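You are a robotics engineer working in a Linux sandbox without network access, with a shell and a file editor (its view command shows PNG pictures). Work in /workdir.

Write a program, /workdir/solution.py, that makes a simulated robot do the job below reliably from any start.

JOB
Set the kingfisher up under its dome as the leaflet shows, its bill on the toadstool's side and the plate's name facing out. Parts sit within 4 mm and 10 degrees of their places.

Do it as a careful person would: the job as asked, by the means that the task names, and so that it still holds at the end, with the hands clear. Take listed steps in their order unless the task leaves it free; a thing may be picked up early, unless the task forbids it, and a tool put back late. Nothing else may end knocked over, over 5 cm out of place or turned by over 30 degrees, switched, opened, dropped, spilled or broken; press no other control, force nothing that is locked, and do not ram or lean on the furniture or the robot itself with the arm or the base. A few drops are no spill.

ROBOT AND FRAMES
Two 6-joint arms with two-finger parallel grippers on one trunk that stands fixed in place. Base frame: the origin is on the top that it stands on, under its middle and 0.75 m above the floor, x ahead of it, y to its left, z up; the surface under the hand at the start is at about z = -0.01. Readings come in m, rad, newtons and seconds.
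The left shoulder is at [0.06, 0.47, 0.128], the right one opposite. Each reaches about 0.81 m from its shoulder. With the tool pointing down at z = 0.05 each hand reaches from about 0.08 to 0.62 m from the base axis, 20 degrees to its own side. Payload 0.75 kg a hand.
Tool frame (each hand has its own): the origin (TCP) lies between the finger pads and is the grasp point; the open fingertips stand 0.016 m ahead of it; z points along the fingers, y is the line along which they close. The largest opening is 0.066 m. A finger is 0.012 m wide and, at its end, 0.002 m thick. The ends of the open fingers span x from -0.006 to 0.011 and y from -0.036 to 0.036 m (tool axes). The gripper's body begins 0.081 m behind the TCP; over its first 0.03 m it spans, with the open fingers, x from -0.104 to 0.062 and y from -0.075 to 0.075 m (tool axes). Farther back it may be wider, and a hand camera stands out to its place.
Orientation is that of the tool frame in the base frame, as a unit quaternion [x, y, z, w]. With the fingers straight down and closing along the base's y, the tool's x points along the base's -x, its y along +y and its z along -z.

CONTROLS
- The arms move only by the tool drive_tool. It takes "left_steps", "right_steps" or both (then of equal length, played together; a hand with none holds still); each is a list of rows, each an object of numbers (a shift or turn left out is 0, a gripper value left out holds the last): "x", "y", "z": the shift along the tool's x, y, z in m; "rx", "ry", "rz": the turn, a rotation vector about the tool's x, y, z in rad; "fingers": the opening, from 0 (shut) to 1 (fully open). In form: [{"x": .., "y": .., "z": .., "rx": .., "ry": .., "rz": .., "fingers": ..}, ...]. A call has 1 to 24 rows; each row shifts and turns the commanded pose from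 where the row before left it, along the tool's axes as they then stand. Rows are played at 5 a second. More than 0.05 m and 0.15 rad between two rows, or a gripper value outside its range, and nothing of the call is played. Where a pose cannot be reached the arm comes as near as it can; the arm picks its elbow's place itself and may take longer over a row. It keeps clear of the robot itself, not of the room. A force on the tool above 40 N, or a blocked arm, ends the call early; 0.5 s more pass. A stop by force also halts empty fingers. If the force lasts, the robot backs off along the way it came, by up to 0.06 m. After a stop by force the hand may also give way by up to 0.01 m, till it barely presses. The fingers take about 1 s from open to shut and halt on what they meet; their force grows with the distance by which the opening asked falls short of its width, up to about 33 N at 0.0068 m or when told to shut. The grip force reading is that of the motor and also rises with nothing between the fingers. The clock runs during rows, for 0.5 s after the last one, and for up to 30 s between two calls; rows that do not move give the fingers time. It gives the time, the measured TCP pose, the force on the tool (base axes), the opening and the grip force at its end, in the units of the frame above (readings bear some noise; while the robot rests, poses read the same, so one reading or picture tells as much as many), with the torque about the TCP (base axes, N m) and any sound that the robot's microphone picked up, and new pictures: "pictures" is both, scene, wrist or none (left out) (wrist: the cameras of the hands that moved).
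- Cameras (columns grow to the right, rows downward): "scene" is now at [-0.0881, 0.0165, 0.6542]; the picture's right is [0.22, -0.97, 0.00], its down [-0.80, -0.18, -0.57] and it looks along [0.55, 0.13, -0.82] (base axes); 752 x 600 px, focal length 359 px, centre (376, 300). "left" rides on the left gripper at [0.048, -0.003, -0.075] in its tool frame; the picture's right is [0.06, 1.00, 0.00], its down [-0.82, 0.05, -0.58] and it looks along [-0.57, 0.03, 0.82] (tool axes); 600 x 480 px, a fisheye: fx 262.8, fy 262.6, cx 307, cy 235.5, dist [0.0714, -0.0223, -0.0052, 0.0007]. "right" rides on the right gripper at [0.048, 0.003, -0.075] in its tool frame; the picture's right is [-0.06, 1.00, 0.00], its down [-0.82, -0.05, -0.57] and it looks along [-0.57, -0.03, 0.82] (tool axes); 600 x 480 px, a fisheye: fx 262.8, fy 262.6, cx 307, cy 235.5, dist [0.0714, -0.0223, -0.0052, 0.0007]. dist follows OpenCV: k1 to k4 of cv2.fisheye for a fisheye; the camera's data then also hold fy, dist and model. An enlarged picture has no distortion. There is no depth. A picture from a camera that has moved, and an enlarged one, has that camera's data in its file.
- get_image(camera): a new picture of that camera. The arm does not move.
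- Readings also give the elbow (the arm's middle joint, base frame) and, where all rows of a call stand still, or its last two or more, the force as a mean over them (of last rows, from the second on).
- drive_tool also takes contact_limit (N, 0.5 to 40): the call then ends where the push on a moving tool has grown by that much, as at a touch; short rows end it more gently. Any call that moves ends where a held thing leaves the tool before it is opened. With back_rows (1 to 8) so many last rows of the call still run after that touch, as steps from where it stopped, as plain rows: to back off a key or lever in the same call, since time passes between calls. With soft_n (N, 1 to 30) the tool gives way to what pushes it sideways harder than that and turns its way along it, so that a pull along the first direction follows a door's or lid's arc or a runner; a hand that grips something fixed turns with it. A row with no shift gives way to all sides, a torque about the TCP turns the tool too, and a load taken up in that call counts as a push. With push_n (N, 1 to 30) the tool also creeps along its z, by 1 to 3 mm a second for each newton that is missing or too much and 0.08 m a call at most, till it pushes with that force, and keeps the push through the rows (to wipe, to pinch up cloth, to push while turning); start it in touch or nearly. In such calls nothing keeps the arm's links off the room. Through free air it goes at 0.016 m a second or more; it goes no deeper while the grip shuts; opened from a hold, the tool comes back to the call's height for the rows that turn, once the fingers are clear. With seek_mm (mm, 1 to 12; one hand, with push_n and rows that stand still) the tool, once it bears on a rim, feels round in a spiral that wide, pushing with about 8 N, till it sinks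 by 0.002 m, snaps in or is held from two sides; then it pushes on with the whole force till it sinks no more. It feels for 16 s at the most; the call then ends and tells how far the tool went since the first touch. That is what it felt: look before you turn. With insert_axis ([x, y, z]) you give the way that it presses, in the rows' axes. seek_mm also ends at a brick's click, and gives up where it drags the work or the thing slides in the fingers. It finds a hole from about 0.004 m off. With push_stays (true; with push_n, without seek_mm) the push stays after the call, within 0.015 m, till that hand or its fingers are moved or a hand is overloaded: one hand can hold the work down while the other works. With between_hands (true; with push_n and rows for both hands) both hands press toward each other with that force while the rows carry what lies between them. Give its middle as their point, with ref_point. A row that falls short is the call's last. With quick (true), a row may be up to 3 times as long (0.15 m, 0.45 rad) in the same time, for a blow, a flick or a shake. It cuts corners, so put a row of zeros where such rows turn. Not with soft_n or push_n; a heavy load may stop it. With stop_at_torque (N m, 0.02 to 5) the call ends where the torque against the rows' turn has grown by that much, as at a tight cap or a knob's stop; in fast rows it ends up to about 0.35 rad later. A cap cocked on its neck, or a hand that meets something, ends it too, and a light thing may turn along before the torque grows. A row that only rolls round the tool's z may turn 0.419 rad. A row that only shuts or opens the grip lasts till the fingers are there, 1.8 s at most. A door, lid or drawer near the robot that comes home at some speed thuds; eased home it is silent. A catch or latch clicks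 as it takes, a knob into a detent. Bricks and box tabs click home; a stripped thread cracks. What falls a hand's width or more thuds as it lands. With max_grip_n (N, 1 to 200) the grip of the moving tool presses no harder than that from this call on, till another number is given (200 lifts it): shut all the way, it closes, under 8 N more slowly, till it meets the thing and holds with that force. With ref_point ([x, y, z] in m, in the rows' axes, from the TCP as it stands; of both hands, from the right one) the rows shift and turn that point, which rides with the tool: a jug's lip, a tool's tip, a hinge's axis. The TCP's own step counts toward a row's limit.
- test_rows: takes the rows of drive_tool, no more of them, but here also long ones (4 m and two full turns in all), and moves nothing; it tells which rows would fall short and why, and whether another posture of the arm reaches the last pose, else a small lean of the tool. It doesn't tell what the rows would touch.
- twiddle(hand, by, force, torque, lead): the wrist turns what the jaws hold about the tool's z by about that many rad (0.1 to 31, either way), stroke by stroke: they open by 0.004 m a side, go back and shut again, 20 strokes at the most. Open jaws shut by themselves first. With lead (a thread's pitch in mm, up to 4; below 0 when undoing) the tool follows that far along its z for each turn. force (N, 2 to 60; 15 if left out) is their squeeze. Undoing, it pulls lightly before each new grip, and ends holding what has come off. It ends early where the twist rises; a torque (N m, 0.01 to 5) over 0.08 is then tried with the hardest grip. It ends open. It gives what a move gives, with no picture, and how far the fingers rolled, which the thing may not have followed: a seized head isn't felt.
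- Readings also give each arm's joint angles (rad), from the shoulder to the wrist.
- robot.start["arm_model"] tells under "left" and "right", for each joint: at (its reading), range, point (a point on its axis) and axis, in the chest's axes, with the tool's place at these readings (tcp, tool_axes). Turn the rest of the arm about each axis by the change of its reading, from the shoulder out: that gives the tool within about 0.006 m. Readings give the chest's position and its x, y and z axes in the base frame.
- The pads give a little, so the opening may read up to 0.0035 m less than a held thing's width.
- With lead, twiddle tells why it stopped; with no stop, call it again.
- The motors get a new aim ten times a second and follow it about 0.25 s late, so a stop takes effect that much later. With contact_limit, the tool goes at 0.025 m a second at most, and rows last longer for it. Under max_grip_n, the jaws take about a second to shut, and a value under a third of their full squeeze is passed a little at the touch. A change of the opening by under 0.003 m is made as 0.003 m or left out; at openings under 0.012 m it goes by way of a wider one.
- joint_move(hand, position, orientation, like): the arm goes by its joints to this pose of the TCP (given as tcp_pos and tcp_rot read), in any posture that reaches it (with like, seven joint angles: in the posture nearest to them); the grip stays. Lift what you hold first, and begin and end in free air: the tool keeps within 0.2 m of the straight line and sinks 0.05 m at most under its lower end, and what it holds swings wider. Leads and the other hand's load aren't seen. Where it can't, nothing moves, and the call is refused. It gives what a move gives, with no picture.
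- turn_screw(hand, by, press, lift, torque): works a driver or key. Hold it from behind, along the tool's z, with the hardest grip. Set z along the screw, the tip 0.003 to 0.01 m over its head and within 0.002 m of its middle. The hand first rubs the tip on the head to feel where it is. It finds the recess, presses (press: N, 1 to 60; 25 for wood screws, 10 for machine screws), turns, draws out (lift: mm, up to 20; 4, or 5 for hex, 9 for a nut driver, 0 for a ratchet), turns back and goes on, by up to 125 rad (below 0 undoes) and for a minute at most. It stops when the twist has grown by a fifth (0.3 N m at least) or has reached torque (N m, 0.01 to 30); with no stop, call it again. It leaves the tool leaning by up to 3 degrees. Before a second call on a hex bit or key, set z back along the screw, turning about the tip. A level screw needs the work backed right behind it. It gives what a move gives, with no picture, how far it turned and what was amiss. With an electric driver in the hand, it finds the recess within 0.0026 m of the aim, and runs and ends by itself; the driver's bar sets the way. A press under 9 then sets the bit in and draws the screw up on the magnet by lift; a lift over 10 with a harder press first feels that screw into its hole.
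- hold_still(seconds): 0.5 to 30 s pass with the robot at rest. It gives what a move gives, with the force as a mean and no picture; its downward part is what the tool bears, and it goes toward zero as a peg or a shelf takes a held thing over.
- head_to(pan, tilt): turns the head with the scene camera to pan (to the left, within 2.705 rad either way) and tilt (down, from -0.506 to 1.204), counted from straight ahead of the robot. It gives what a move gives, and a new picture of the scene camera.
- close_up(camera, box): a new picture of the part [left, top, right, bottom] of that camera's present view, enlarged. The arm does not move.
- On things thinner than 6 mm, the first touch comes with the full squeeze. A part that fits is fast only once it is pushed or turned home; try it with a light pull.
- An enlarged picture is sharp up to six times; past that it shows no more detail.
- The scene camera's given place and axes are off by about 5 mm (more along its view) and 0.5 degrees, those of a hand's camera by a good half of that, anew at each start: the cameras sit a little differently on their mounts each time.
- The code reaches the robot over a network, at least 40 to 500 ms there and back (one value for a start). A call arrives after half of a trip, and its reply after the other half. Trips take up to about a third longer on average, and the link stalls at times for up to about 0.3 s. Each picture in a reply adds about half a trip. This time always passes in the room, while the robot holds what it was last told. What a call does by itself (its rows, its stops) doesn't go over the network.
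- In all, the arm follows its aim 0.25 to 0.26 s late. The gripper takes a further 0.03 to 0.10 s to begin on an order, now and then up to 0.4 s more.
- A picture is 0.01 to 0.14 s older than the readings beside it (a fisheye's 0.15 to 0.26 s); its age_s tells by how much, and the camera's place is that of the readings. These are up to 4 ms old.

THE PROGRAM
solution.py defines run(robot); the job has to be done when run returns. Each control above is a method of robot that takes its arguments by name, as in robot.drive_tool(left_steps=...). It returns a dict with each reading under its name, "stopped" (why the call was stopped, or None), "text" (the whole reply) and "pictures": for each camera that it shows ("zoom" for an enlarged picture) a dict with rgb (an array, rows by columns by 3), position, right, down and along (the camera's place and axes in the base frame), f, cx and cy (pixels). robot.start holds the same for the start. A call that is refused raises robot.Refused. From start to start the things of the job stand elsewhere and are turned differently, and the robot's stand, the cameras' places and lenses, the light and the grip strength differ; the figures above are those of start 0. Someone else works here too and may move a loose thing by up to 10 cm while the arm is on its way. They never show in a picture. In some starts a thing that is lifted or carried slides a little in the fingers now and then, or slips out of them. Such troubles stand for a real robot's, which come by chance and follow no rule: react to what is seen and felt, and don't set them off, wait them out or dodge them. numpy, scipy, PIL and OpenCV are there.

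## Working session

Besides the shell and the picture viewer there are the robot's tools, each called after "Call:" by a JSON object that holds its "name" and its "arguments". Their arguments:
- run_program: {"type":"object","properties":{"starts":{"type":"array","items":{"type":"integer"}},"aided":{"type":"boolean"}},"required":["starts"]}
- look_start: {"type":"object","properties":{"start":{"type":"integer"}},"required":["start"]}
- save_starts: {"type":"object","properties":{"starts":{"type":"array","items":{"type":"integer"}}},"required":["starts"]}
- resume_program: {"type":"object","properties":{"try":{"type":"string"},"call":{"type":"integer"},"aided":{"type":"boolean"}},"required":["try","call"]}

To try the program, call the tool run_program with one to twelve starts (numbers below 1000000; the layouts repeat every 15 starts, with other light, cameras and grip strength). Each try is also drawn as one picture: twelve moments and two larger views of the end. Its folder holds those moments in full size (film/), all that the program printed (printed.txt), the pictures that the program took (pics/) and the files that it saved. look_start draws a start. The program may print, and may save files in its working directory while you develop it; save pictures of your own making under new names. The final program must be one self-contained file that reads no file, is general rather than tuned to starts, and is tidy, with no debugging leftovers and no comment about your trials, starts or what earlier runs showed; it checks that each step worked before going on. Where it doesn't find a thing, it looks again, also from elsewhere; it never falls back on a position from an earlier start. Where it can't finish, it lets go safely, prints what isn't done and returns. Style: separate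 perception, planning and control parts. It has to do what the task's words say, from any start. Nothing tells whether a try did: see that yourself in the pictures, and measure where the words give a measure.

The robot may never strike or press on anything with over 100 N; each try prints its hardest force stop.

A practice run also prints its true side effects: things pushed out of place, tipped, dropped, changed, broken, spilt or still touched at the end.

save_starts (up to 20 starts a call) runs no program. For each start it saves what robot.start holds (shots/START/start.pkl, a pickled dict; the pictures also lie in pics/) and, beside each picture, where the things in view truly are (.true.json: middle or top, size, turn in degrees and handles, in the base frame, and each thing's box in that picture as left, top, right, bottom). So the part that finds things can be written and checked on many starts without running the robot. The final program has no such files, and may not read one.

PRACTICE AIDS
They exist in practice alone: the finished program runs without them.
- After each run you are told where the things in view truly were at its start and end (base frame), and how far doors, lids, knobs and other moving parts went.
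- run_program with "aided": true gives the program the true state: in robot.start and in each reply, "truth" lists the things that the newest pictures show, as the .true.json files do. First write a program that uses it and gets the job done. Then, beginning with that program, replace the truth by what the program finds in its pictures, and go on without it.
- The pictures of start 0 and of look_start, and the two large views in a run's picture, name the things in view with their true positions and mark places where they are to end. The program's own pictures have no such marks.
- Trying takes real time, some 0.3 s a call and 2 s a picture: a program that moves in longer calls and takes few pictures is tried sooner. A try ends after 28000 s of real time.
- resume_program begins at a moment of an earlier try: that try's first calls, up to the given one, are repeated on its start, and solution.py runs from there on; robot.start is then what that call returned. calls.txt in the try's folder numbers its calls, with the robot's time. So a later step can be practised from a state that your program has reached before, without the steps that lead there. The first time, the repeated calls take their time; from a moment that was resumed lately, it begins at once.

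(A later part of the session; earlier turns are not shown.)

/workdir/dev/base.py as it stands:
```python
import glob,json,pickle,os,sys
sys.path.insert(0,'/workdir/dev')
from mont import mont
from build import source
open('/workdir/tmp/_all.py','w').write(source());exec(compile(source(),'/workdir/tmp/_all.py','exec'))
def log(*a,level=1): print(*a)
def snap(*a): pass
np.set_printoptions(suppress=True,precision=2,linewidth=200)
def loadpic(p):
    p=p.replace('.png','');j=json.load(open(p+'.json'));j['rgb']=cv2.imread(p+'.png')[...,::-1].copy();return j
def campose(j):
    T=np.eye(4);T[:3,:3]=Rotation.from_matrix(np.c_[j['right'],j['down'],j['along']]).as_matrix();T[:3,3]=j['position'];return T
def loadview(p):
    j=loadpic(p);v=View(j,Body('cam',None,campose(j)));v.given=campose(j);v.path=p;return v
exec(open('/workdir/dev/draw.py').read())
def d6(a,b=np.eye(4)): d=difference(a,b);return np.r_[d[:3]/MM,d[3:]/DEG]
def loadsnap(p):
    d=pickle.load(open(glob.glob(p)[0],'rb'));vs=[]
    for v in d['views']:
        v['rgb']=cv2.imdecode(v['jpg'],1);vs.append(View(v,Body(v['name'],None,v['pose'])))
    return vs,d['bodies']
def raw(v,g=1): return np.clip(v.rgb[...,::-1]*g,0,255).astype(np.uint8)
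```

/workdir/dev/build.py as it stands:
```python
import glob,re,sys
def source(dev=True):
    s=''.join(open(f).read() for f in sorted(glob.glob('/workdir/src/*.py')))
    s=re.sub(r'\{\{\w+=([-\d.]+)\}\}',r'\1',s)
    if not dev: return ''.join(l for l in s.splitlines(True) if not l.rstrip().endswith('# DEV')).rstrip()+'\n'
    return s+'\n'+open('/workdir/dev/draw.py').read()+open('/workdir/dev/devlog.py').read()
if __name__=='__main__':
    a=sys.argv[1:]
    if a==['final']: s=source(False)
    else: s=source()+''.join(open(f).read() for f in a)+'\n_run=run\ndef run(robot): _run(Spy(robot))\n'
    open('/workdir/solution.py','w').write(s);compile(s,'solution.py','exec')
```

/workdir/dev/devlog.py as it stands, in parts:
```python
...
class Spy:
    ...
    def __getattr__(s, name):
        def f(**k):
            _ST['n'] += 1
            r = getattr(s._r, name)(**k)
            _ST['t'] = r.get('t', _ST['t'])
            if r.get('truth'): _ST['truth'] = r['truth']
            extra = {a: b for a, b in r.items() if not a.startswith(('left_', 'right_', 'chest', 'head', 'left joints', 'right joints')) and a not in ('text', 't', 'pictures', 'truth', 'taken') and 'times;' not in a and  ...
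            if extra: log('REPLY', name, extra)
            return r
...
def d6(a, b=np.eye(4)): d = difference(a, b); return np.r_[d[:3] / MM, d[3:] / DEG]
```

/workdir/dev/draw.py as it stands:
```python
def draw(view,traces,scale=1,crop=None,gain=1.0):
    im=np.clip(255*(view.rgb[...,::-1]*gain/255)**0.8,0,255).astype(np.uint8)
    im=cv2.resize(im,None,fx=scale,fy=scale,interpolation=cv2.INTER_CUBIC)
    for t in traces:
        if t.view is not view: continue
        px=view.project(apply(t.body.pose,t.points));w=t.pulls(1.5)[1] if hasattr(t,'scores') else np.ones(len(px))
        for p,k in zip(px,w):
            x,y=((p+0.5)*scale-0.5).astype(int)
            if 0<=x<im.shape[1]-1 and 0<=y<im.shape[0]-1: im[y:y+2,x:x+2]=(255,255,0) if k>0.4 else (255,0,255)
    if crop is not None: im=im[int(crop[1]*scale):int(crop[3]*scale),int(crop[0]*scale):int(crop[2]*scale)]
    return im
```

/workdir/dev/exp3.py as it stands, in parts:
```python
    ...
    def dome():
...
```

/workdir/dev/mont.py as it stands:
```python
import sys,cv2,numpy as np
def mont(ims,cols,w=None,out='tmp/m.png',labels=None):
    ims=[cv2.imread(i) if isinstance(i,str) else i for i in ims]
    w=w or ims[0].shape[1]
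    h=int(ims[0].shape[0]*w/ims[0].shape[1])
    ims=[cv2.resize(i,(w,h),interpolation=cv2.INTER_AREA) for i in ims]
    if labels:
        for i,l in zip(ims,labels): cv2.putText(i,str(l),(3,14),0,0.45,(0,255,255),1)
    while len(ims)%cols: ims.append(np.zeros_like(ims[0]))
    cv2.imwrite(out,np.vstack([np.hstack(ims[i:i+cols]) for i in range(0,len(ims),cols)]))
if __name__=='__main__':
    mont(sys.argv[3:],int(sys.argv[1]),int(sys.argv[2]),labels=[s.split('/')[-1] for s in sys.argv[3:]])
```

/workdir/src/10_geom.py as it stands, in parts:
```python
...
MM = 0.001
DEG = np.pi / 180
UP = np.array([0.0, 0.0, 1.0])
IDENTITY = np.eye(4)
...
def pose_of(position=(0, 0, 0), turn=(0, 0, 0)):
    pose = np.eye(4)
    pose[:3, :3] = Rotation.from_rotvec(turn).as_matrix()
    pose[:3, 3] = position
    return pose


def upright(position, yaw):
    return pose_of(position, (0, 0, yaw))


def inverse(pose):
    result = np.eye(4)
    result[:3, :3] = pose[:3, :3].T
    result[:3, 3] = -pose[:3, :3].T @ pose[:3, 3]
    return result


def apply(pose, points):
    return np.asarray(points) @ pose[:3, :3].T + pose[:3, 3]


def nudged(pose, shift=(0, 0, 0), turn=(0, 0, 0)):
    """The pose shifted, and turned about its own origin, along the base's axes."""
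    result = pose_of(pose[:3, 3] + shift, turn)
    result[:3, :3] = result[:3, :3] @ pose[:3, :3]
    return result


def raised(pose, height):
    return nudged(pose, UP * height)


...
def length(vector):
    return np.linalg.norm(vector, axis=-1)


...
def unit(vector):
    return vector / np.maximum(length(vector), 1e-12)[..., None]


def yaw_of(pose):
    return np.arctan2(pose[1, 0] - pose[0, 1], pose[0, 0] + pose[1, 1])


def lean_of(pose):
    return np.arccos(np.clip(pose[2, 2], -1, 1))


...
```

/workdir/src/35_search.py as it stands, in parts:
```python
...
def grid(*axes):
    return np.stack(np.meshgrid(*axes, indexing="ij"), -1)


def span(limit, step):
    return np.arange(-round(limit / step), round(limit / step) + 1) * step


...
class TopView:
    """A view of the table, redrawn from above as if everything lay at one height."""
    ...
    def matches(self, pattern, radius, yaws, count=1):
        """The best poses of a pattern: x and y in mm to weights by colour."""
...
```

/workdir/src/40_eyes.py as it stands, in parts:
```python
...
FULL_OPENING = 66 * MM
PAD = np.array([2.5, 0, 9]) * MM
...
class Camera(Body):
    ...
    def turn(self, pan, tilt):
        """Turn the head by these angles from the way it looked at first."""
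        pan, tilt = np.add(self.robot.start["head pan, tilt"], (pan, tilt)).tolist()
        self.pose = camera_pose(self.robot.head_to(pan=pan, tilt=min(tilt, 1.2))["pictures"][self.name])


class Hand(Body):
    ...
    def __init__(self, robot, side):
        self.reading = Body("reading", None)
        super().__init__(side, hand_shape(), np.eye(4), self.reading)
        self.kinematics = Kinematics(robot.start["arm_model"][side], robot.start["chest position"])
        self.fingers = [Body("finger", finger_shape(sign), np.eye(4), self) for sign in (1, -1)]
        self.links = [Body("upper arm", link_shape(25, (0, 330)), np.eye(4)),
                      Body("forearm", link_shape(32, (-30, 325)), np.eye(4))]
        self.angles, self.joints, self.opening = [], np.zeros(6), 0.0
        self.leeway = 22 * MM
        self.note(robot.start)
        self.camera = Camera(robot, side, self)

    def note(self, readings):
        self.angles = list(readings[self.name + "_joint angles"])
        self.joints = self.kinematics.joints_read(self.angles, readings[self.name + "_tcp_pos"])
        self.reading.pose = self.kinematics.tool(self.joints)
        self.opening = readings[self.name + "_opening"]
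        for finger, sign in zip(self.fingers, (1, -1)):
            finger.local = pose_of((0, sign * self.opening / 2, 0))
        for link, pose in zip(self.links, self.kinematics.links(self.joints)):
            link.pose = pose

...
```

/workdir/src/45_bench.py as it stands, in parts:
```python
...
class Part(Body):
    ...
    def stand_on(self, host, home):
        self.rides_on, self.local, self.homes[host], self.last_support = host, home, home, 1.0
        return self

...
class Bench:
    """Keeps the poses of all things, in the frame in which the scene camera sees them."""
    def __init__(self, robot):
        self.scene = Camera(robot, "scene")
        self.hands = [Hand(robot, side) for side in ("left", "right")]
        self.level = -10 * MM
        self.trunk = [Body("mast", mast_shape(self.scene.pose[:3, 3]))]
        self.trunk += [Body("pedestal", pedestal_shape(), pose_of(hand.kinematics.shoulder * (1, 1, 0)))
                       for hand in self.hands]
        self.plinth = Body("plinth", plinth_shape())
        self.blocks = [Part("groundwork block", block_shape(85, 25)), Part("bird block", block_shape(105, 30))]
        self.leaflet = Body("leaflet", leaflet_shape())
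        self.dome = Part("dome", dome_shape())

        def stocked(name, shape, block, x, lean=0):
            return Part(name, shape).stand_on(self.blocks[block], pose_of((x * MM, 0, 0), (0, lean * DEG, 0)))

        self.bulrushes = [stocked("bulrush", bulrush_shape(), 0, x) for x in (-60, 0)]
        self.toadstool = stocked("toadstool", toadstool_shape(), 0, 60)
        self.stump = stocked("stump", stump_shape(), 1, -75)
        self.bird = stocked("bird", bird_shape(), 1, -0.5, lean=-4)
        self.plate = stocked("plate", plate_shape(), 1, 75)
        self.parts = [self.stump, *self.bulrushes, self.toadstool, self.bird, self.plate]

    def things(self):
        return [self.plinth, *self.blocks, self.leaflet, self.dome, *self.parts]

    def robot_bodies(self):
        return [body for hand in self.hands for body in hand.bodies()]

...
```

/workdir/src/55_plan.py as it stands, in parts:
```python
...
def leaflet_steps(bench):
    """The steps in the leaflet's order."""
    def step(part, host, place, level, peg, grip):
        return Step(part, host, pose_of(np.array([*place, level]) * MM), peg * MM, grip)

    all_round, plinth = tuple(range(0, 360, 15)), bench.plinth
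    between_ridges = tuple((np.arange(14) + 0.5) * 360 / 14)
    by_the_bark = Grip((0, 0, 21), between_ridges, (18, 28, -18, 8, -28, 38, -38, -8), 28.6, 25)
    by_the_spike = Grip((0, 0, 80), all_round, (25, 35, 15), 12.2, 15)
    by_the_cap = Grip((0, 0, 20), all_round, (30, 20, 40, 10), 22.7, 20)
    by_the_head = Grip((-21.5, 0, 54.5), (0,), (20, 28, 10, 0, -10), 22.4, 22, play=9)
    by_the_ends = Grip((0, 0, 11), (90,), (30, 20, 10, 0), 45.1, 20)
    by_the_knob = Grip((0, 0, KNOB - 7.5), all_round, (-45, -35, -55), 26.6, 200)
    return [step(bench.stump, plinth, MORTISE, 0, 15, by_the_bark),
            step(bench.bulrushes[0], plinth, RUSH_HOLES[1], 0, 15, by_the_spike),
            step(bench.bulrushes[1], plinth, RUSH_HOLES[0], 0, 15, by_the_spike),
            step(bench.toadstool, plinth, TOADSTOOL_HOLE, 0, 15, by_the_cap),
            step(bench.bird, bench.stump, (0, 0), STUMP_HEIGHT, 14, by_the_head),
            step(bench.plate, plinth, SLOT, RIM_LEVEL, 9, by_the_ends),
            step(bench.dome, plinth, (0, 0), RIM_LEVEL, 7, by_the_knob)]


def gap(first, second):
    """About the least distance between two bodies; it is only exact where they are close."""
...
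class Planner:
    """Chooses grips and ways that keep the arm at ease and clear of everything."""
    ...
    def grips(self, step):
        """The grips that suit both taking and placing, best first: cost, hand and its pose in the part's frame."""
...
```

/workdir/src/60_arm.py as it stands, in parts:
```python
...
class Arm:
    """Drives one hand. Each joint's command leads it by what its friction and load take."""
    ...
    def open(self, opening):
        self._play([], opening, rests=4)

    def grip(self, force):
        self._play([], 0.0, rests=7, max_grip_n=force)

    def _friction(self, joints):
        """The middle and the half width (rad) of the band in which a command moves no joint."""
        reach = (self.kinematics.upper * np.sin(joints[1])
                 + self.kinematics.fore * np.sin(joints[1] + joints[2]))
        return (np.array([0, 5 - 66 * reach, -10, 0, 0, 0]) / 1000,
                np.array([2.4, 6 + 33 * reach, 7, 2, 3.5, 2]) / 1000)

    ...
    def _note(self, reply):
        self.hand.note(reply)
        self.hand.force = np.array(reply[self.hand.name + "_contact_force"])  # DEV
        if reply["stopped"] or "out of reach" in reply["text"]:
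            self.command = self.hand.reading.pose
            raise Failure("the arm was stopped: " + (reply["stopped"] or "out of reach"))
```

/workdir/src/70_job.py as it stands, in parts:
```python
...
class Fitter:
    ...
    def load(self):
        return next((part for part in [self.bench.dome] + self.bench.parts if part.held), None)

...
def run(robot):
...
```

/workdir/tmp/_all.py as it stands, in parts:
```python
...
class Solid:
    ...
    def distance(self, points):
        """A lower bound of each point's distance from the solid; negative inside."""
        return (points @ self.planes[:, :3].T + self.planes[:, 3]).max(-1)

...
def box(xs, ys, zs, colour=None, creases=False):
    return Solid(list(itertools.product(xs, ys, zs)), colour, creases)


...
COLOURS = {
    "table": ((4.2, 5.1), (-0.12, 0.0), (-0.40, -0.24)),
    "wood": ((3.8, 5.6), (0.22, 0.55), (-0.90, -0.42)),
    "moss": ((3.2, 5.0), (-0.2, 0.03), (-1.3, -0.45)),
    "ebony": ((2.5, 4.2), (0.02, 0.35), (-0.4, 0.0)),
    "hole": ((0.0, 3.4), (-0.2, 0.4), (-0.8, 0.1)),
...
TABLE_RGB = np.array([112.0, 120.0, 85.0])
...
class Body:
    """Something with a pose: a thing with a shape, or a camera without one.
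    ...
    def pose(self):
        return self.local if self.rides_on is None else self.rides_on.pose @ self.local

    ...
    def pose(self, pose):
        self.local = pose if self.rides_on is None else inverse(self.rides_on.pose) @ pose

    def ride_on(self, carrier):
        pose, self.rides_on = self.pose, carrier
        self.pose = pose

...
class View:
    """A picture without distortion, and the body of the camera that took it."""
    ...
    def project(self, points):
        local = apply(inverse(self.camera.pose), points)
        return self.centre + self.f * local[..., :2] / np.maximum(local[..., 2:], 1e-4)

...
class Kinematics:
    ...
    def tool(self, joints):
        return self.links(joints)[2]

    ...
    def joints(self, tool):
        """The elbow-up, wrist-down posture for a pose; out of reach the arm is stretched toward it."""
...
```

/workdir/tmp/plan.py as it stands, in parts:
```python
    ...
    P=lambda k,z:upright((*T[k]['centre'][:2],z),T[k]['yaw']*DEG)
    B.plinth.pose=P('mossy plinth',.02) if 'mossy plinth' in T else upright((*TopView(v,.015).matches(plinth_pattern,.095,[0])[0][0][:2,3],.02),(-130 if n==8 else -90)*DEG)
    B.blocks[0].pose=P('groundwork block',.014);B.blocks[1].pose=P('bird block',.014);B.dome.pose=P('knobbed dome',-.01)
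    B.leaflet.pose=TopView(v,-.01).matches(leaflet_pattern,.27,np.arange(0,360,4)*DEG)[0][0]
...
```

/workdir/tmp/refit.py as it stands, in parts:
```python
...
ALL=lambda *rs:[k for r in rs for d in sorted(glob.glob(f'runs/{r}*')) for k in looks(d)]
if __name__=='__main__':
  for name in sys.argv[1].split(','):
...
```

```bash
cd /workdir && cat > dev/mock.py <<'E'
"""Offline stand-in for the robot: renders the program's own models. usage: mock.py layout [event...]
events: move:NAME:call:dx:dy   drop:NAME:nthcall[:yaw]   slide:NAME:nthcall:mm   jam:NAME"""
import sys,time;sys.path.insert(0,'/workdir/dev')
import base
from base import *
def rgb_of(c):
    if c is None: return np.array([35.,33,28])
    b,r,bl=np.mean(COLOURS[c],1)
    if c=='hole': b=2.6
    if c=='finger': b=3.6
    if c=='ebony': b=3.85
    g=b-(r+bl)/3;return np.clip(np.exp([g+r,g,g+bl])-10,0,255)
class Mock:
    class Refused(Exception): pass
    def __init__(s,n,events):
        s.start=pickle.load(open(f'/workdir/shots/{n}/start.pkl','rb'));s.n=0;s.ev=[e.split(':') for e in events];s.rng=np.random.default_rng(n)
        for p in s.start['pictures'].values(): p['real']=p['rgb']
        T={t['name']:t for k in (n,n+15,n+30) for f in glob.glob(f'/workdir/shots/{k}/pics/*.true.json') for t in json.load(open(f))['things']}
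        B=s.B=Bench(s);v=View(s.start['pictures']['scene'],B.scene,B.scene.gains)
        P=lambda k,z:upright((*T[k]['centre'][:2],z),T[k]['yaw']*DEG)
        B.plinth.pose=P('mossy plinth',.02) if 'mossy plinth' in T else upright((*TopView(v,.015).matches(plinth_pattern,.095,[0])[0][:2,3],.02),(-130 if n==8 else -90)*DEG)
        B.blocks[0].pose=P('groundwork block',.014);B.blocks[1].pose=P('bird block',.014);B.dome.pose=P('knobbed dome',-.01)
        B.leaflet.pose=TopView(v,-.01).matches(leaflet_pattern,.27,np.arange(0,360,4)*DEG)[0]
        for p in s.start['pictures'].values(): p['rgb']=np.zeros_like(p['rgb'])
        s.steps=leaflet_steps(B);s.cmd={h:h.reading.pose for h in B.hands};s.cams={c.name:c for c in [B.scene]+[h.camera for h in B.hands]};s.head0=B.scene.pose;s.since=0
        for h in B.hands: h.local=pose_of(s.rng.normal(0,.005,3),s.rng.normal(0,.015,3))
    def setq(s,h,q,opening):
        a=np.insert((q-h.kinematics.zero)*h.kinematics.signs,2,0);h.note({h.name+'_joint angles':a,h.name+'_tcp_pos':h.kinematics.tool(q)[:3,3],h.name+'_opening':opening})
    def reply(s,stopped=None,**k):
        s.n+=1
        for e in s.ev:
            if e[0]=='move' and int(e[2])==s.n:
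                b=next(b for b in s.B.things() if b.name.startswith(e[1]));b.pose=nudged(b.pose,(float(e[3])*MM,float(e[4])*MM,0));print('** moved',b.name)
        r=dict(stopped=stopped,text='',t=0,**k)
        for h in s.B.hands: r.update({h.name+'_joint angles':h.angles,h.name+'_tcp_pos':h.reading.pose[:3,3],h.name+'_opening':h.opening,h.name+'_contact_force':[0,0,0]})
        return r
    def fall(s,p,yaw=None):
        for host,home in list(p.homes.items())+[(t.host,t.seat) for t in s.steps if t.part.name==p.name]:
            if host is None: continue
            off=inverse(host.pose@home)@p.pose
            if length(off[:2,3])<3*MM and off[2,3]<12*MM and lean_of(off)<.2: p.rides_on,p.local=host,home@upright((0,0,0),np.pi*round(yaw_of(off)/np.pi));return
        p.ride_on(None)
        if p in s.B.blocks or p is s.B.dome: p.pose=upright((*p.pose[:2,3],.014 if p is not s.B.dome else -.01),yaw_of(p.pose));return
        rests=base.resting_poses(p.shape) if hasattr(base,'resting_poses') else [pose_of(UP*.015,(0,1.5,0))]
        at=np.r_[p.pose[:2,3],-.01];on=length((at-s.B.plinth.pose[:3,3])[:2])<.05;at[2]+=.03*on
        p.pose=upright(at,s.rng.uniform(0,6.28) if yaw is None else float(yaw)*DEG)@rests[s.rng.integers(len(rests))]
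        for k in range(3000):
            if min(gap(Body('',p.shape,raised(p.pose,.002)),o) for o in s.B.things() if o is not p)>(.001 if on else .012): break
            p.local=p.local.copy();p.local[:2,3]=at[:2]+s.rng.normal(0,min(.005+k*.0005,.02 if on else 1),2)
        print('** lies',p.name,d6(p.pose))
    def drive_tool(s,left_steps=None,right_steps=None,**k):
        h=s.B.hands[right_steps is not None];rows=left_steps or right_steps;assert 0<len(rows)<=24
        held=[p for p in s.B.things() if p.rides_on is h]
        for r in rows:
            m=[r.get(a,0) for a in 'x y z rx ry rz'.split()]
            if length(m[:3])>.05 or length(m[3:])>.15: raise s.Refused('row too long')
        for r in rows:
            m=[r.get(a,0) for a in 'x y z rx ry rz'.split()];s.cmd[h]=s.cmd[h]@pose_of(m[:3],m[3:]);mid,half=Arm._friction(h,h.joints);c=h.kinematics.joints(s.cmd[h])-mid
            o=h.opening
            if 'fingers' in r:
                o=r['fingers']*FULL_OPENING
                if o==0:
                    pad=apply(h.pose,PAD)
                    for p in [s.B.dome]+s.B.parts+s.B.blocks:
                        line=apply(inverse(p.pose)@h.pose,grid([0,.005],span(.033,.0002),[0,.005,.009,.0125,.0155]).reshape(-1,3));ins=np.any([x.distance(line)<0 for x in p.shape.solids],0)
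                        if ins.any():
                            y=apply(inverse(h.pose)@p.pose,line[ins])[:,1];o=np.ptp(y)-.0007;p.pose=nudged(p.pose,-h.pose[:3,1]*(y.max()+y.min())/2);p.ride_on(h);s.since*=p in held;break
                elif held: s.fall(held.pop())
            s.setq(h,np.clip(h.joints,c-half,c+half),o)
        for p in held:
            s.since+=1
            for e in s.ev:
                if e[0]=='jam' and p.name.startswith(e[1]) and length((p.pose-s.B.plinth.pose)[:3,3])<.08 and p.pose[2,3]<.034: return s.reply('force')
                if e[0] in('drop','slide') and p.name.startswith(e[1]) and int(e[2])==s.since:
                    s.ev.remove(e);print('**',e)
                    if e[0]=='slide': p.pose=raised(p.pose,-float(e[3])*MM);break
                    s.fall(p,*e[3:]);s.setq(h,h.joints,0.);return s.reply('the held thing left the tool')
        return s.reply()
    def joint_move(s,hand,position,orientation,like):
        h=s.B.hands[hand=='right'];s.cmd[h]=pose_of(position,Rotation.from_quat(orientation).as_rotvec());q=h.kinematics.joints(s.cmd[h]);s.setq(h,q-Arm._friction(h,q)[0],h.opening);return s.reply()
    def test_rows(s,**k): return s.reply()
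    def render(s,cam,f,cx,cy,w,h):
        im=np.empty((h,w,3),np.uint8);im[:]=TABLE_RGB;v=View(dict(rgb=im[:2,:2],f=f,cx=cx,cy=cy),cam);eye=cam.pose[:3,3];items=[]
        def poly(pts): return np.clip(v.project(pts)*16,-3e5,3e5).astype(np.int32)
        for b in s.B.things()+s.B.robot_bodies():
            if b is cam.rides_on or (cam.rides_on and b.name in('upper arm','forearm')): continue
            low=b in(s.B.plinth,*s.B.blocks);T=b.pose;stands=b.rides_on is not None and b in s.B.parts and not b.held
            for i,x in enumerate(b.shape.solids+b.shape.holes):
                if stands and x.corners[:,2].max()<.0005: continue
                P=apply(T,x.corners)
                if apply(inverse(cam.pose),P)[:,2].min()<.003: continue
                d=length(P.mean(0)-eye)-.02*isinstance(x,Hole)
                items.append((10-.1*i if low else d,b,x,P))
        for _,b,x,P in sorted(items,key=lambda t:-t[0]):
            hull=cv2.convexHull(poly(P));c=x.colour or('cap' if b.name=='toadstool' else None)
            if isinstance(x,GlassRim): cv2.polylines(im,[poly(P)],True,(135,150,125),max(1,int(.0025*f/length(P[0]-eye))-1),cv2.LINE_AA,4)
            elif b.shape.clear: o=im.copy();cv2.fillConvexPoly(o,hull,(200,215,200),cv2.LINE_AA,4);im=cv2.addWeighted(im,.88,o,.12,0)
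            else:
                cv2.fillConvexPoly(im,hull,rgb_of(c).tolist(),cv2.LINE_AA,4)
                if b in s.B.blocks: cv2.fillConvexPoly(im,cv2.convexHull(poly(P[x.corners[:,2]>-.001])),(rgb_of(c)*1.4).tolist(),cv2.LINE_AA,4)
        T=cam.pose;return dict(rgb=im+s.rng.normal(0,1.5,im.shape).astype(np.float32).clip(0),f=f,cx=cx,cy=cy,position=T[:3,3],right=T[:3,0],down=T[:3,1],along=T[:3,2])
    def get_image(s,camera):
        c=s.cams[camera];L=c.lens;return s.reply(pictures={camera:s.render(c,L['f'],L['cx'],L['cy'],*c.size)})
    def head_to(s,pan,tilt):
        p0,t0=s.start['head pan, tilt'];s.B.scene.pose=nudged(s.head0@pose_of(turn=(t0-tilt,0,0)),turn=UP*(pan-p0));return s.get_image('scene')
    def close_up(s,camera,box):
        c=s.cams[camera];L=c.lens;u=(grid(np.linspace(box[0],box[2],3),np.linspace(box[1],box[3],3)).reshape(-1,2)-(L['cx'],L['cy']))/L['f']
        if camera!='scene': u=unit(u)*np.tan(np.minimum(length(u)*.96,1.05))[:,None];u=u[1::2]
        lo,hi=u.min(0),u.max(0);f=min(c.size/(hi-lo));w,h=((hi-lo)*f).astype(int)
        return s.reply(pictures={'zoom':s.render(c,f,*(-lo*f),w,h)})
if __name__=='__main__':
    import shutil;d=f'/workdir/runs/m{os.environ.get("M",0)}_mock';shutil.rmtree(d,ignore_errors=True);os.makedirs(d);os.chdir(d)
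    exec(open('/workdir/dev/devlog.py').read(),base.__dict__)
    m=Mock(int(sys.argv[1]),sys.argv[2:]);t0=time.time();only=os.environ.get('ONLY')
    if only:
        full=base.leaflet_steps;first,last=int(only[0]),int(only[-1])
        def part_of(B):
            S=full(B)
            for t in S[:first]: t.part.stand_on(t.host,t.seat)
            return S[first:last+1]
        part_of(m.B);base.leaflet_steps=part_of
    base.run(base.Spy(m));print([int(t.part.rides_on is t.host) for t in m.steps],m.n,'calls',round(time.time()-t0),'s');sys.stdout.flush();os.system('/workdir/dev/sm '+os.path.basename(d))
E
export OMP_NUM_THREADS=1 OPENBLAS_NUM_THREADS=1; (M=0 timeout 560 python3 dev/mock.py 0 2>&1 | tail -8 | cut -c1-700) & (M=1 ONLY=6 timeout 560 python3 dev/mock.py 3 move:dome:11:-50:-40 drop:dome:1 2>&1 | tail -8 | cut -c1-700); wait
```

```text
** moved dome
** ['drop', 'dome', '1']
The kingfisher stands under its dome.
[1, 1, 1, 1, 1, 1, 1] 77 calls 30 s
== m1_mock
 | 9 dome l12 #0.16 t-45  <13:the dome is not where it was> | 25 dome l12 #0.15 t-45  <39:the held thing left the tool>lvv+
Stopped: the plate is not where it was
Not mounted: plate, dome
[1, 1, 1, 1, 1, 0, 0] 278 calls 86 s
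== m0_mock
 | 9 stump l12 #0.20 t18 lvvv+ | 43 bulrus l12 #0.01 t25 lvvv+ | 74 bulrus l12 #0.00 t25 lvvv+ | 104 toadst l12 #0.12 t20 lvvv+ | 134 bird l12 #0.47 t0 lvvv+ | 174 plate l12 #0.16 t10  <177:the plate is not where it was> | 188 plate l12 #0.16 t10  <191:the plate is not where it was> | 202 plate l12 #0.16 t10  <205:the plate is not where it was> | 216 plate l12 #0.16 t10  <219:the plate is not where it was> | 230 plate l12 #0.16 t10  <233:the plate is not where it was> | 244 plate l12 #0.16 t10  <247:the plate is not where it was> | 258 plate l12 #0.16 t10  <261:the plate is not where it was> | 272 plate l12 #0.16 t10  <275:the plate is not where it was>
```

```bash
cd /workdir && sed -i "s/    if c=='ebony': b=3.85/    if c=='ebony': b=3.85\n    if c=='brass': b,bl=4.6,-1.2\n    if c=='wood': bl=-.5/" dev/mock.py && cat > tmp/planb.py <<'E'
import sys;sys.path.insert(0,'dev')
from mock import *
base.log=lambda *a,level=1:None
k=int(sys.argv[1])
for pt in eval(sys.argv[2]):
    o=str(pt)
    for n in (0,2,3,4,5,7,9,12,13):
        m=Mock(n,[]);B=m.B;pl=Planner(B)
        for h in B.hands: h.local=IDENTITY
        for t in m.steps[:k]: t.part.stand_on(t.host,t.seat)
        s=m.steps[k];s.grip.point=pt;g=pl.grips(s)
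        o+=f' | {g[0][0]:.2f} t{np.arctan2(-g[0][2][2,0],-g[0][2][2,2])/DEG:.0f}' if g else ' | none'
    print(o)
E
export OMP_NUM_THREADS=1 OPENBLAS_NUM_THREADS=1; python3 tmp/planb.py 4 "[(-20,0,58.5),(-21,0,56.5),(-21.5,0,54.5)]" & (M=1 ONLY=56 python3 dev/mock.py 0 2>&1 | tail -8 | cut -c1-500); wait;  python3 tmp/planb.py 5 "[(0,0,12),(0,0,11)]"
```

```text
The kingfisher stands under its dome.
[1, 1, 1, 1, 1, 1, 1] 103 calls 28 s
== m1_mock
 | 9 plate l12 #0.16 t10  <20:the fingers missed the plate> | 31 plate l12 #0.15 t30 lvv+ | 61 dome l12 #0.20 t-55 lvv+
(-20, 0, 58.5) | 0.11 t20 | 0.32 t0 | 0.13 t20 | 0.14 t10 | 0.13 t20 | 0.10 t20 | 0.13 t20 | 0.09 t20 | 0.10 t20
(-21, 0, 56.5) | 0.15 t20 | 0.37 t-10 | 0.16 t20 | 0.18 t10 | 0.17 t20 | 0.15 t10 | 0.17 t0 | 0.12 t20 | 0.14 t20
(-21.5, 0, 54.5) | 0.19 t0 | 0.45 t-10 | 0.20 t0 | 0.22 t0 | 0.21 t0 | 0.20 t10 | 0.20 t0 | 0.17 t20 | 0.19 t20
(0, 0, 12) | 0.15 t30 | 0.20 t10 | 0.14 t10 | 0.15 t30 | 0.14 t10 | 0.15 t30 | 0.15 t10 | 0.16 t20 | 0.17 t10
(0, 0, 11) | 0.15 t30 | 0.21 t10 | 0.15 t30 | 0.15 t30 | 0.15 t10 | 0.15 t30 | 0.15 t20 | 0.16 t20 | 0.17 t10
```

```bash
cd /workdir && sed -i 's/Grip((-21.5, 0, 54.5), (0,), (20, 28, 10, 0, -10), 22.4, 22, play=9)/Grip((-21, 0, 56.5), (0,), (20, 28, 10, 0, -10), 22, 22, play=9)/' src/55_plan.py && python3 dev/build.py
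```

```text
(no output)
```

Call:
{"name": "run_program", "arguments": {"starts": [17,18,19,20,21,22,23,24]}}

```text
start 17: the program ran to its end; ended at 505 s after 334 calls; force stops 0; side effects: none; picture: runs/023_start17/film.png
truly, at the start (base frame, m): stump middle [0.216, 0.459, 0.032], turned -110.0 degrees; bulrush middle [0.382, 0.413, 0.066], turned -91.0 degrees; bulrush middle [0.381, 0.353, 0.066], turned -91.0 degrees; toadstool middle [0.38, 0.293, 0.033], turned -91.0 degrees; wired kingfisher middle [0.196, 0.404, 0.051], turned -110.0 degrees; kingfisher plate middle [0.164, 0.319, 0.028], turned -110.0 degrees; knobbed dome middle [0.259, -0.097, 0.094], turned -64.0 degrees; groundwork block middle [0.381, 0.353, 0.011], turned -91.0 degrees; bird block middle [0.19, 0.389, 0.011], turned -110.0 degrees; kingfisher leaflet middle [0.539, 0.218, 0.132], turned -89.0 degrees; mossy plinth middle [0.302, 0.146, 0.014], turned -90.0 degrees
truly, at the end (base frame, m): stump middle [0.302, 0.14, 0.038], turned -91.0 degrees; bulrush middle [0.338, 0.12, 0.072], turned -126.0 degrees; bulrush middle [0.338, 0.168, 0.072], turned -125.0 degrees; toadstool middle [0.264, 0.167, 0.039], turned -119.0 degrees; wired kingfisher middle [0.302, 0.155, 0.089], turned -91.0 degrees; kingfisher plate middle [0.224, 0.147, 0.027], turned -90.0 degrees; knobbed dome middle [0.303, 0.146, 0.117], turned -51.0 degrees; groundwork block middle [0.382, 0.354, 0.011], turned -91.0 degrees; bird block middle [0.19, 0.389, 0.011], turned -110.0 degrees; kingfisher leaflet middle [0.539, 0.218, 0.132], turned -89.0 degrees
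The kingfisher stands under its dome.

start 18: the program ran to its end; ended at 463 s after 308 calls; force stops 0; side effects: none; picture: runs/023_start18/film.png
truly, at the start (base frame, m): stump middle [0.24, 0.448, 0.025], turned -94.0 degrees; bulrush middle [0.377, 0.404, 0.06], turned -94.0 degrees; bulrush middle [0.373, 0.344, 0.06], turned -94.0 degrees; toadstool middle [0.369, 0.285, 0.026], turned -94.0 degrees; wired kingfisher middle [0.236, 0.389, 0.045], turned -94.0 degrees; kingfisher plate middle [0.229, 0.298, 0.021], turned -94.0 degrees; knobbed dome middle [0.268, -0.046, 0.087], turned -85.0 degrees; groundwork block middle [0.373, 0.344, 0.005], turned -94.0 degrees; bird block middle [0.234, 0.373, 0.005], turned -94.0 degrees; mossy plinth middle [0.335, 0.143, 0.008], turned -92.0 degrees; kingfisher leaflet middle [0.569, 0.126, 0.126], turned -84.0 degrees
truly, at the end (base frame, m): stump middle [0.335, 0.137, 0.031], turned -91.0 degrees; bulrush middle [0.37, 0.115, 0.066], turned -136.0 degrees; bulrush middle [0.372, 0.164, 0.066], turned -125.0 degrees; toadstool middle [0.298, 0.164, 0.032], turned -121.0 degrees; wired kingfisher middle [0.335, 0.153, 0.083], turned -91.0 degrees; kingfisher plate middle [0.257, 0.145, 0.02], turned -91.0 degrees; knobbed dome middle [0.336, 0.142, 0.11], turned -56.0 degrees; bird block middle [0.235, 0.374, 0.005], turned -94.0 degrees; groundwork block middle [0.374, 0.343, 0.005], turned -94.0 degrees
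The kingfisher stands under its dome.

start 19: the program ran to its end; ended at 432 s after 305 calls; force stops 0; side effects: none; picture: runs/023_start19/film.png
truly, at the start (base frame, m): stump middle [0.152, 0.361, 0.031], turned -115.0 degrees; bulrush middle [0.357, 0.343, 0.065], turned -111.0 degrees; bulrush middle [0.336, 0.287, 0.065], turned -111.0 degrees; toadstool middle [0.314, 0.231, 0.032], turned -111.0 degrees; wired kingfisher middle [0.126, 0.308, 0.05], turned -115.0 degrees; kingfisher plate middle [0.088, 0.226, 0.027], turned -115.0 degrees; knobbed dome middle [0.254, -0.141, 0.093], turned -66.0 degrees; groundwork block middle [0.336, 0.287, 0.01], turned -111.0 degrees; bird block middle [0.12, 0.293, 0.01], turned -115.0 degrees; kingfisher leaflet middle [0.558, 0.19, 0.131], turned -79.0 degrees; mossy plinth middle [0.303, 0.068, 0.013], turned -84.0 degrees
truly, at the end (base frame, m): stump middle [0.304, 0.062, 0.037], turned -84.0 degrees; bulrush middle [0.342, 0.046, 0.071], turned -145.0 degrees; bulrush middle [0.337, 0.094, 0.071], turned -130.0 degrees; toadstool middle [0.263, 0.084, 0.038], turned -129.0 degrees; wired kingfisher middle [0.303, 0.078, 0.088], turned -84.0 degrees; kingfisher plate middle [0.225, 0.06, 0.026], turned -84.0 degrees; knobbed dome middle [0.179, -0.056, 0.093], turned -66.0 degrees; groundwork block middle [0.336, 0.287, 0.01], turned -112.0 degrees; bird block middle [0.136, 0.272, 0.01], turned -115.0 degrees; kingfisher leaflet middle [0.558, 0.19, 0.131], turned -79.0 degrees
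Stopped: there is no clear way
Not mounted: dome

start 20: the program ran to its end; ended at 616 s after 401 calls; force stops 0; side effects: none; picture: runs/023_start20/film.png
truly, at the start (base frame, m): stump middle [0.28, 0.462, 0.028], turned -100.0 degrees; bulrush middle [0.388, 0.435, 0.062], turned -86.0 degrees; bulrush middle [0.393, 0.375, 0.062], turned -86.0 degrees; toadstool middle [0.397, 0.315, 0.029], turned -86.0 degrees; wired kingfisher middle [0.27, 0.403, 0.047], turned -100.0 degrees; kingfisher plate middle [0.255, 0.314, 0.024], turned -100.0 degrees; knobbed dome middle [0.181, -0.064, 0.09], turned -85.0 degrees; bird block middle [0.268, 0.388, 0.007], turned -100.0 degrees; groundwork block middle [0.393, 0.375, 0.007], turned -86.0 degrees; mossy plinth middle [0.336, 0.118, 0.01], turned -93.0 degrees; kingfisher leaflet middle [0.588, 0.16, 0.128], turned -85.0 degrees
truly, at the end (base frame, m): stump middle [0.336, 0.112, 0.034], turned -93.0 degrees; bulrush middle [0.371, 0.09, 0.068], turned -124.0 degrees; bulrush middle [0.374, 0.138, 0.068], turned -123.0 degrees; toadstool middle [0.299, 0.14, 0.035], turned -127.0 degrees; wired kingfisher middle [0.337, 0.128, 0.085], turned -93.0 degrees; kingfisher plate middle [0.259, 0.122, 0.023], turned -93.0 degrees; knobbed dome middle [0.337, 0.117, 0.113], turned -73.0 degrees; bird block middle [0.268, 0.387, 0.007], turned -100.0 degrees; groundwork block middle [0.393, 0.374, 0.007], turned -86.0 degrees
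The kingfisher stands under its dome.

start 21: the program ran to its end; ended at 464 s after 348 calls; force stops 0; side effects: none; picture: runs/023_start21/film.png
truly, at the start (base frame, m): stump middle [0.195, 0.449, 0.031], turned -87.0 degrees; bulrush middle [0.361, 0.374, 0.065], turned -55.0 degrees; bulrush middle [0.396, 0.324, 0.065], turned -55.0 degrees; toadstool middle [0.43, 0.275, 0.032], turned -55.0 degrees; wired kingfisher middle [0.198, 0.39, 0.05], turned -87.0 degrees; kingfisher plate middle [0.202, 0.299, 0.027], turned -87.0 degrees; knobbed dome middle [0.212, -0.064, 0.093], turned -93.0 degrees; groundwork block middle [0.396, 0.324, 0.01], turned -55.0 degrees; bird block middle [0.199, 0.374, 0.01], turned -87.0 degrees; mossy plinth middle [0.318, 0.11, 0.013], turned -92.0 degrees
truly, at the end (base frame, m): stump middle [0.318, 0.104, 0.037], turned -93.0 degrees; bulrush middle [0.353, 0.083, 0.071], turned -89.0 degrees; bulrush middle [0.355, 0.131, 0.071], turned -78.0 degrees; toadstool middle [0.281, 0.131, 0.038], turned -93.0 degrees; wired kingfisher middle [0.319, 0.12, 0.088], turned -93.0 degrees; kingfisher plate middle [0.24, 0.113, 0.026], turned -91.0 degrees; knobbed dome middle [0.317, 0.109, 0.116], turned -81.0 degrees; bird block middle [0.224, 0.366, 0.01], turned -87.0 degrees; groundwork block middle [0.397, 0.324, 0.01], turned -55.0 degrees
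The kingfisher stands under its dome.

start 22: the program ran to its end; ended at 450 s after 317 calls; force stops 0; side effects: none; picture: runs/023_start22/film.png
truly, at the start (base frame, m): stump middle [0.112, 0.331, 0.032], turned -82.0 degrees; bulrush middle [0.234, 0.348, 0.067], turned -48.0 degrees; bulrush middle [0.274, 0.303, 0.067], turned -48.0 degrees; toadstool middle [0.314, 0.259, 0.033], turned -48.0 degrees; wired kingfisher middle [0.121, 0.272, 0.052], turned -82.0 degrees; kingfisher plate middle [0.133, 0.182, 0.028], turned -82.0 degrees; knobbed dome middle [0.242, -0.138, 0.094], turned -106.0 degrees; groundwork block middle [0.274, 0.303, 0.012], turned -48.0 degrees; bird block middle [0.123, 0.256, 0.012], turned -82.0 degrees
truly, at the end (base frame, m): stump middle [0.319, 0.061, 0.038], turned -87.0 degrees; bulrush middle [0.355, 0.043, 0.073], turned -71.0 degrees; bulrush middle [0.353, 0.091, 0.073], turned -57.0 degrees; toadstool middle [0.279, 0.085, 0.039], turned -72.0 degrees; wired kingfisher middle [0.318, 0.077, 0.09], turned -87.0 degrees; kingfisher plate middle [0.24, 0.063, 0.027], turned -87.0 degrees; knobbed dome middle [0.319, 0.065, 0.117], turned -102.0 degrees; groundwork block middle [0.275, 0.302, 0.012], turned -48.0 degrees; bird block middle [0.128, 0.229, 0.012], turned -82.0 degrees
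The kingfisher stands under its dome.

start 23: the program ran to its end; ended at 477 s after 349 calls; force stops 0; side effects: none; picture: runs/023_start23/film.png
truly, at the start (base frame, m): stump middle [0.17, 0.377, 0.027], turned -134.0 degrees; bulrush middle [0.458, 0.217, 0.061], turned -153.0 degrees; bulrush middle [0.404, 0.19, 0.061], turned -153.0 degrees; toadstool middle [0.351, 0.163, 0.028], turned -153.0 degrees; wired kingfisher middle [0.13, 0.334, 0.046], turned -134.0 degrees; kingfisher plate middle [0.067, 0.269, 0.023], turned -134.0 degrees; knobbed dome middle [0.101, -0.131, 0.089], turned -142.0 degrees; kingfisher leaflet middle [0.477, -0.065, 0.127], turned -130.0 degrees; bird block middle [0.119, 0.323, 0.006], turned -134.0 degrees; groundwork block middle [0.404, 0.19, 0.006], turned -153.0 degrees
truly, at the end (base frame, m): stump middle [0.169, 0.086, 0.033], turned -129.0 degrees; bulrush middle [0.185, 0.048, 0.067], turned 173.0 degrees; bulrush middle [0.215, 0.085, 0.067], turned 172.0 degrees; toadstool middle [0.156, 0.13, 0.034], turned 148.0 degrees; wired kingfisher middle [0.179, 0.098, 0.084], turned -129.0 degrees; kingfisher plate middle [0.113, 0.14, 0.022], turned -129.0 degrees; knobbed dome middle [0.175, 0.09, 0.112], turned -134.0 degrees; bird block middle [0.132, 0.3, 0.006], turned -133.0 degrees; kingfisher leaflet middle [0.477, -0.065, 0.127], turned -130.0 degrees; groundwork block middle [0.405, 0.189, 0.006], turned -153.0 degrees
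The kingfisher stands under its dome.

start 24: the program ran to its end; ended at 701 s after 581 calls; force stops 0; side effects: kf dome is still touched; picture: runs/023_start24/film.png
truly, at the start (base frame, m): stump middle [0.22, 0.447, 0.03], turned -97.0 degrees; bulrush middle [0.387, 0.37, 0.064], turned -130.0 degrees; bulrush middle [0.348, 0.324, 0.064], turned -130.0 degrees; toadstool middle [0.309, 0.278, 0.031], turned -130.0 degrees; wired kingfisher middle [0.213, 0.388, 0.049], turned -97.0 degrees; kingfisher plate middle [0.203, 0.298, 0.026], turned -97.0 degrees; knobbed dome middle [0.262, -0.104, 0.092], turned -126.0 degrees; groundwork block middle [0.348, 0.324, 0.009], turned -130.0 degrees; bird block middle [0.212, 0.373, 0.009], turned -97.0 degrees; mossy plinth middle [0.334, 0.132, 0.012], turned -92.0 degrees; kingfisher leaflet middle [0.578, 0.14, 0.13], turned -93.0 degrees
truly, at the end (base frame, m): stump middle [0.335, 0.126, 0.036], turned -92.0 degrees; bulrush middle [0.37, 0.104, 0.07], turned -166.0 degrees; bulrush middle [0.372, 0.152, 0.07], turned -152.0 degrees; toadstool middle [0.298, 0.153, 0.037], turned -152.0 degrees; wired kingfisher middle [0.336, 0.142, 0.087], turned -92.0 degrees; kingfisher plate middle [0.259, 0.133, 0.022], turned -86.0 degrees; knobbed dome middle [0.324, 0.562, 0.254], turned -127.0 degrees; bird block middle [0.212, 0.373, 0.009], turned -96.0 degrees; groundwork block middle [0.348, 0.324, 0.009], turned -130.0 degrees
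Stopped: there is no clear way
The hand could not be drawn clear: the arm was stopped: out of reach
Not mounted: plate, dome
```

```bash
cd /workdir && dev/sm 023; dev/slides 023
```

```text
== 023_start17
 | 9 stump l12 #0.11 t18 llvvv+ | 54 bulrus l12 #0.02 t25 lvvv+ | 92 bulrus l12 #0.01 t25 llvv+ | 130 toadst l12 #0.09 t20 lvvv+ | 160 bird l12 #0.21 t20 lvvv+ | 205 plate l12 #0.16 t10 llvvlllvlllvv+ | 286 dome l12 #0.13 t-45 lvvv+
== 023_start18
 | 9 stump l12 #0.09 t18 lvvv+ | 50 bulrus l12 #0.01 t25 lvvv+ | 90 bulrus l12 #0.02 t25 lvvv+ | 120 toadst l12 #0.10 t20 lvvv+ | 155 bird l12 #0.09 t20 lvv+ | 197 plate l12 #0.14 t10 lvv+ | 231 dome l12 #0.15 t-45  <237:the dome is not where it was> | 249 dome l12 #0.15 t-45 llvv+
== 023_start19
 | 9 bird_b l12 #0.46 t20  | 34 stump l12 #0.17 t8 lvvv+ | 68 bulrus l12 #0.00 t25 lvvvv+ | 101 bulrus l12 #0.01 t25 lvvv+ | 133 toadst l12 #0.11 t20 lvvv+ | 171 bird l12 #0.15 t20 lvvvv+ | 214 plate l12 #0.15 t30 lvlvlvv+ | 275 dome l12 #0.25 t-55  <291:there is no clear way> <292:there is no clear way> <293:there is no clear way> <294:there is no clear way> <295:there is no clear way> <296:there is no clear way> <297:there is no clear way> <298:there is no clear way>
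== 023_start20
 | 9 stump l12 #0.09 t18 llllvvvv+ | 79 bulrus l12 #0.02 t25 llvlvvv+ | 140 bulrus l12 #0.02 t25 lvvv+ | 176 toadst l12 #0.10 t20 lvvv+ | 210 bird l12 #0.13 t20 lvv+ | 256 plate l12 #0.15 t10 llllllllvvvvv+ | 328 dome l12 #0.12 t-45 llvlvv+
== 023_start21
 | 9 bird_b l12 #0.46 t20  | 32 stump l12 #0.25 t28 lvvv+ | 68 bulrus l12 #0.01 t25 lvlvlvvvvv+ | 137 bulrus l12 #0.01 t25 lvvv+ | 173 toadst l12 #0.09 t20 lvvv+ | 204 bird l12 #0.26 t-10 lvvv+ | 246 plate l12 #0.24 t10 llvllvvv+ | 304 dome l12 #0.12 t-45 lvv+
== 023_start22
 | 9 stump l12 #0.19 t8 lvvv+ | 46 bulrus l12 #0.01 t25 lvvvv+ | 89 bulrus l12 #0.02 t25 lvv+ | 120 toadst l12 #0.13 t20 lvvv+ | 150 bird l12 #0.06 t20 llvvv+ | 200 bird_b l12 #0.04 t10  | 223 plate l12 #0.15 t30 lllvvv+ | 270 dome l12 #0.30 t-55 lvv+
== 023_start23
 | 9 stump l12 #0.23 t-18 lvv+ | 43 bulrus l12 #0.04 t25 lvvv+ | 80 bulrus l12 #0.02 t25 lvvvvv+ | 123 toadst l12 #0.10 t20 lvvv+ | 160 bird_b l12 #0.46 t20  | 183 bird l12 #0.16 t20 lvvv+ | 231 plate l12 #0.24 t10 lvv+ | 271 dome l12 #0.30 t-45 lvlvvv+
== 023_start24
 | 9 stump l12 #0.16 t18 lvv+ | 50 bulrus l12 #0.01 t25 lvvv+ | 86 bulrus l12 #0.01 t25 lvvv+ | 118 toadst l12 #0.11 t20 llvvv+ | 162 bird l12 #0.14 t20 lvvv+ | 203 plate l12 #0.15 t10 llvlvvv+ | 255 dome l12 #0.17 t-45 lllllllvlllllllllvlllllllllvlvvlllvvlllv <554:the dome does not go in> <566:the plinth is not where it was> <575:out of reach> <576:there is no clear way> <577:there is no clear way> <578:there is no clear way> <579:there is no clear way> <580:there is no clear way>
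023_start17 jump 13mm 3deg  144:toadstool[ 0.4 2.1 -2.7]Hz50
023_start18 jump 33mm 14deg  215:plate[2.7 0.2 1.4]Pz12
023_start19 jump 14mm 3deg 
023_start20 jump 11mm 5deg  23:stump[ 0.1 -0.1 7.2]Pz16 192:toadstool[-0.7 -2.7 2.7]Hz48
023_start21 jump 7mm 3deg 
023_start22 jump 20mm 4deg 
023_start23 jump 18mm 8deg  137:toadstool[ 1. -2.9 3.2]Pz19 139:toadstool[ 0. 4.1 -2.1]Hz60
023_start24 jump 36mm 17deg  133:toadstool[ 0.4 -4. 3.3]Pz18 137:toadstool[ 0. 2.8 -3.4]Hz52
```

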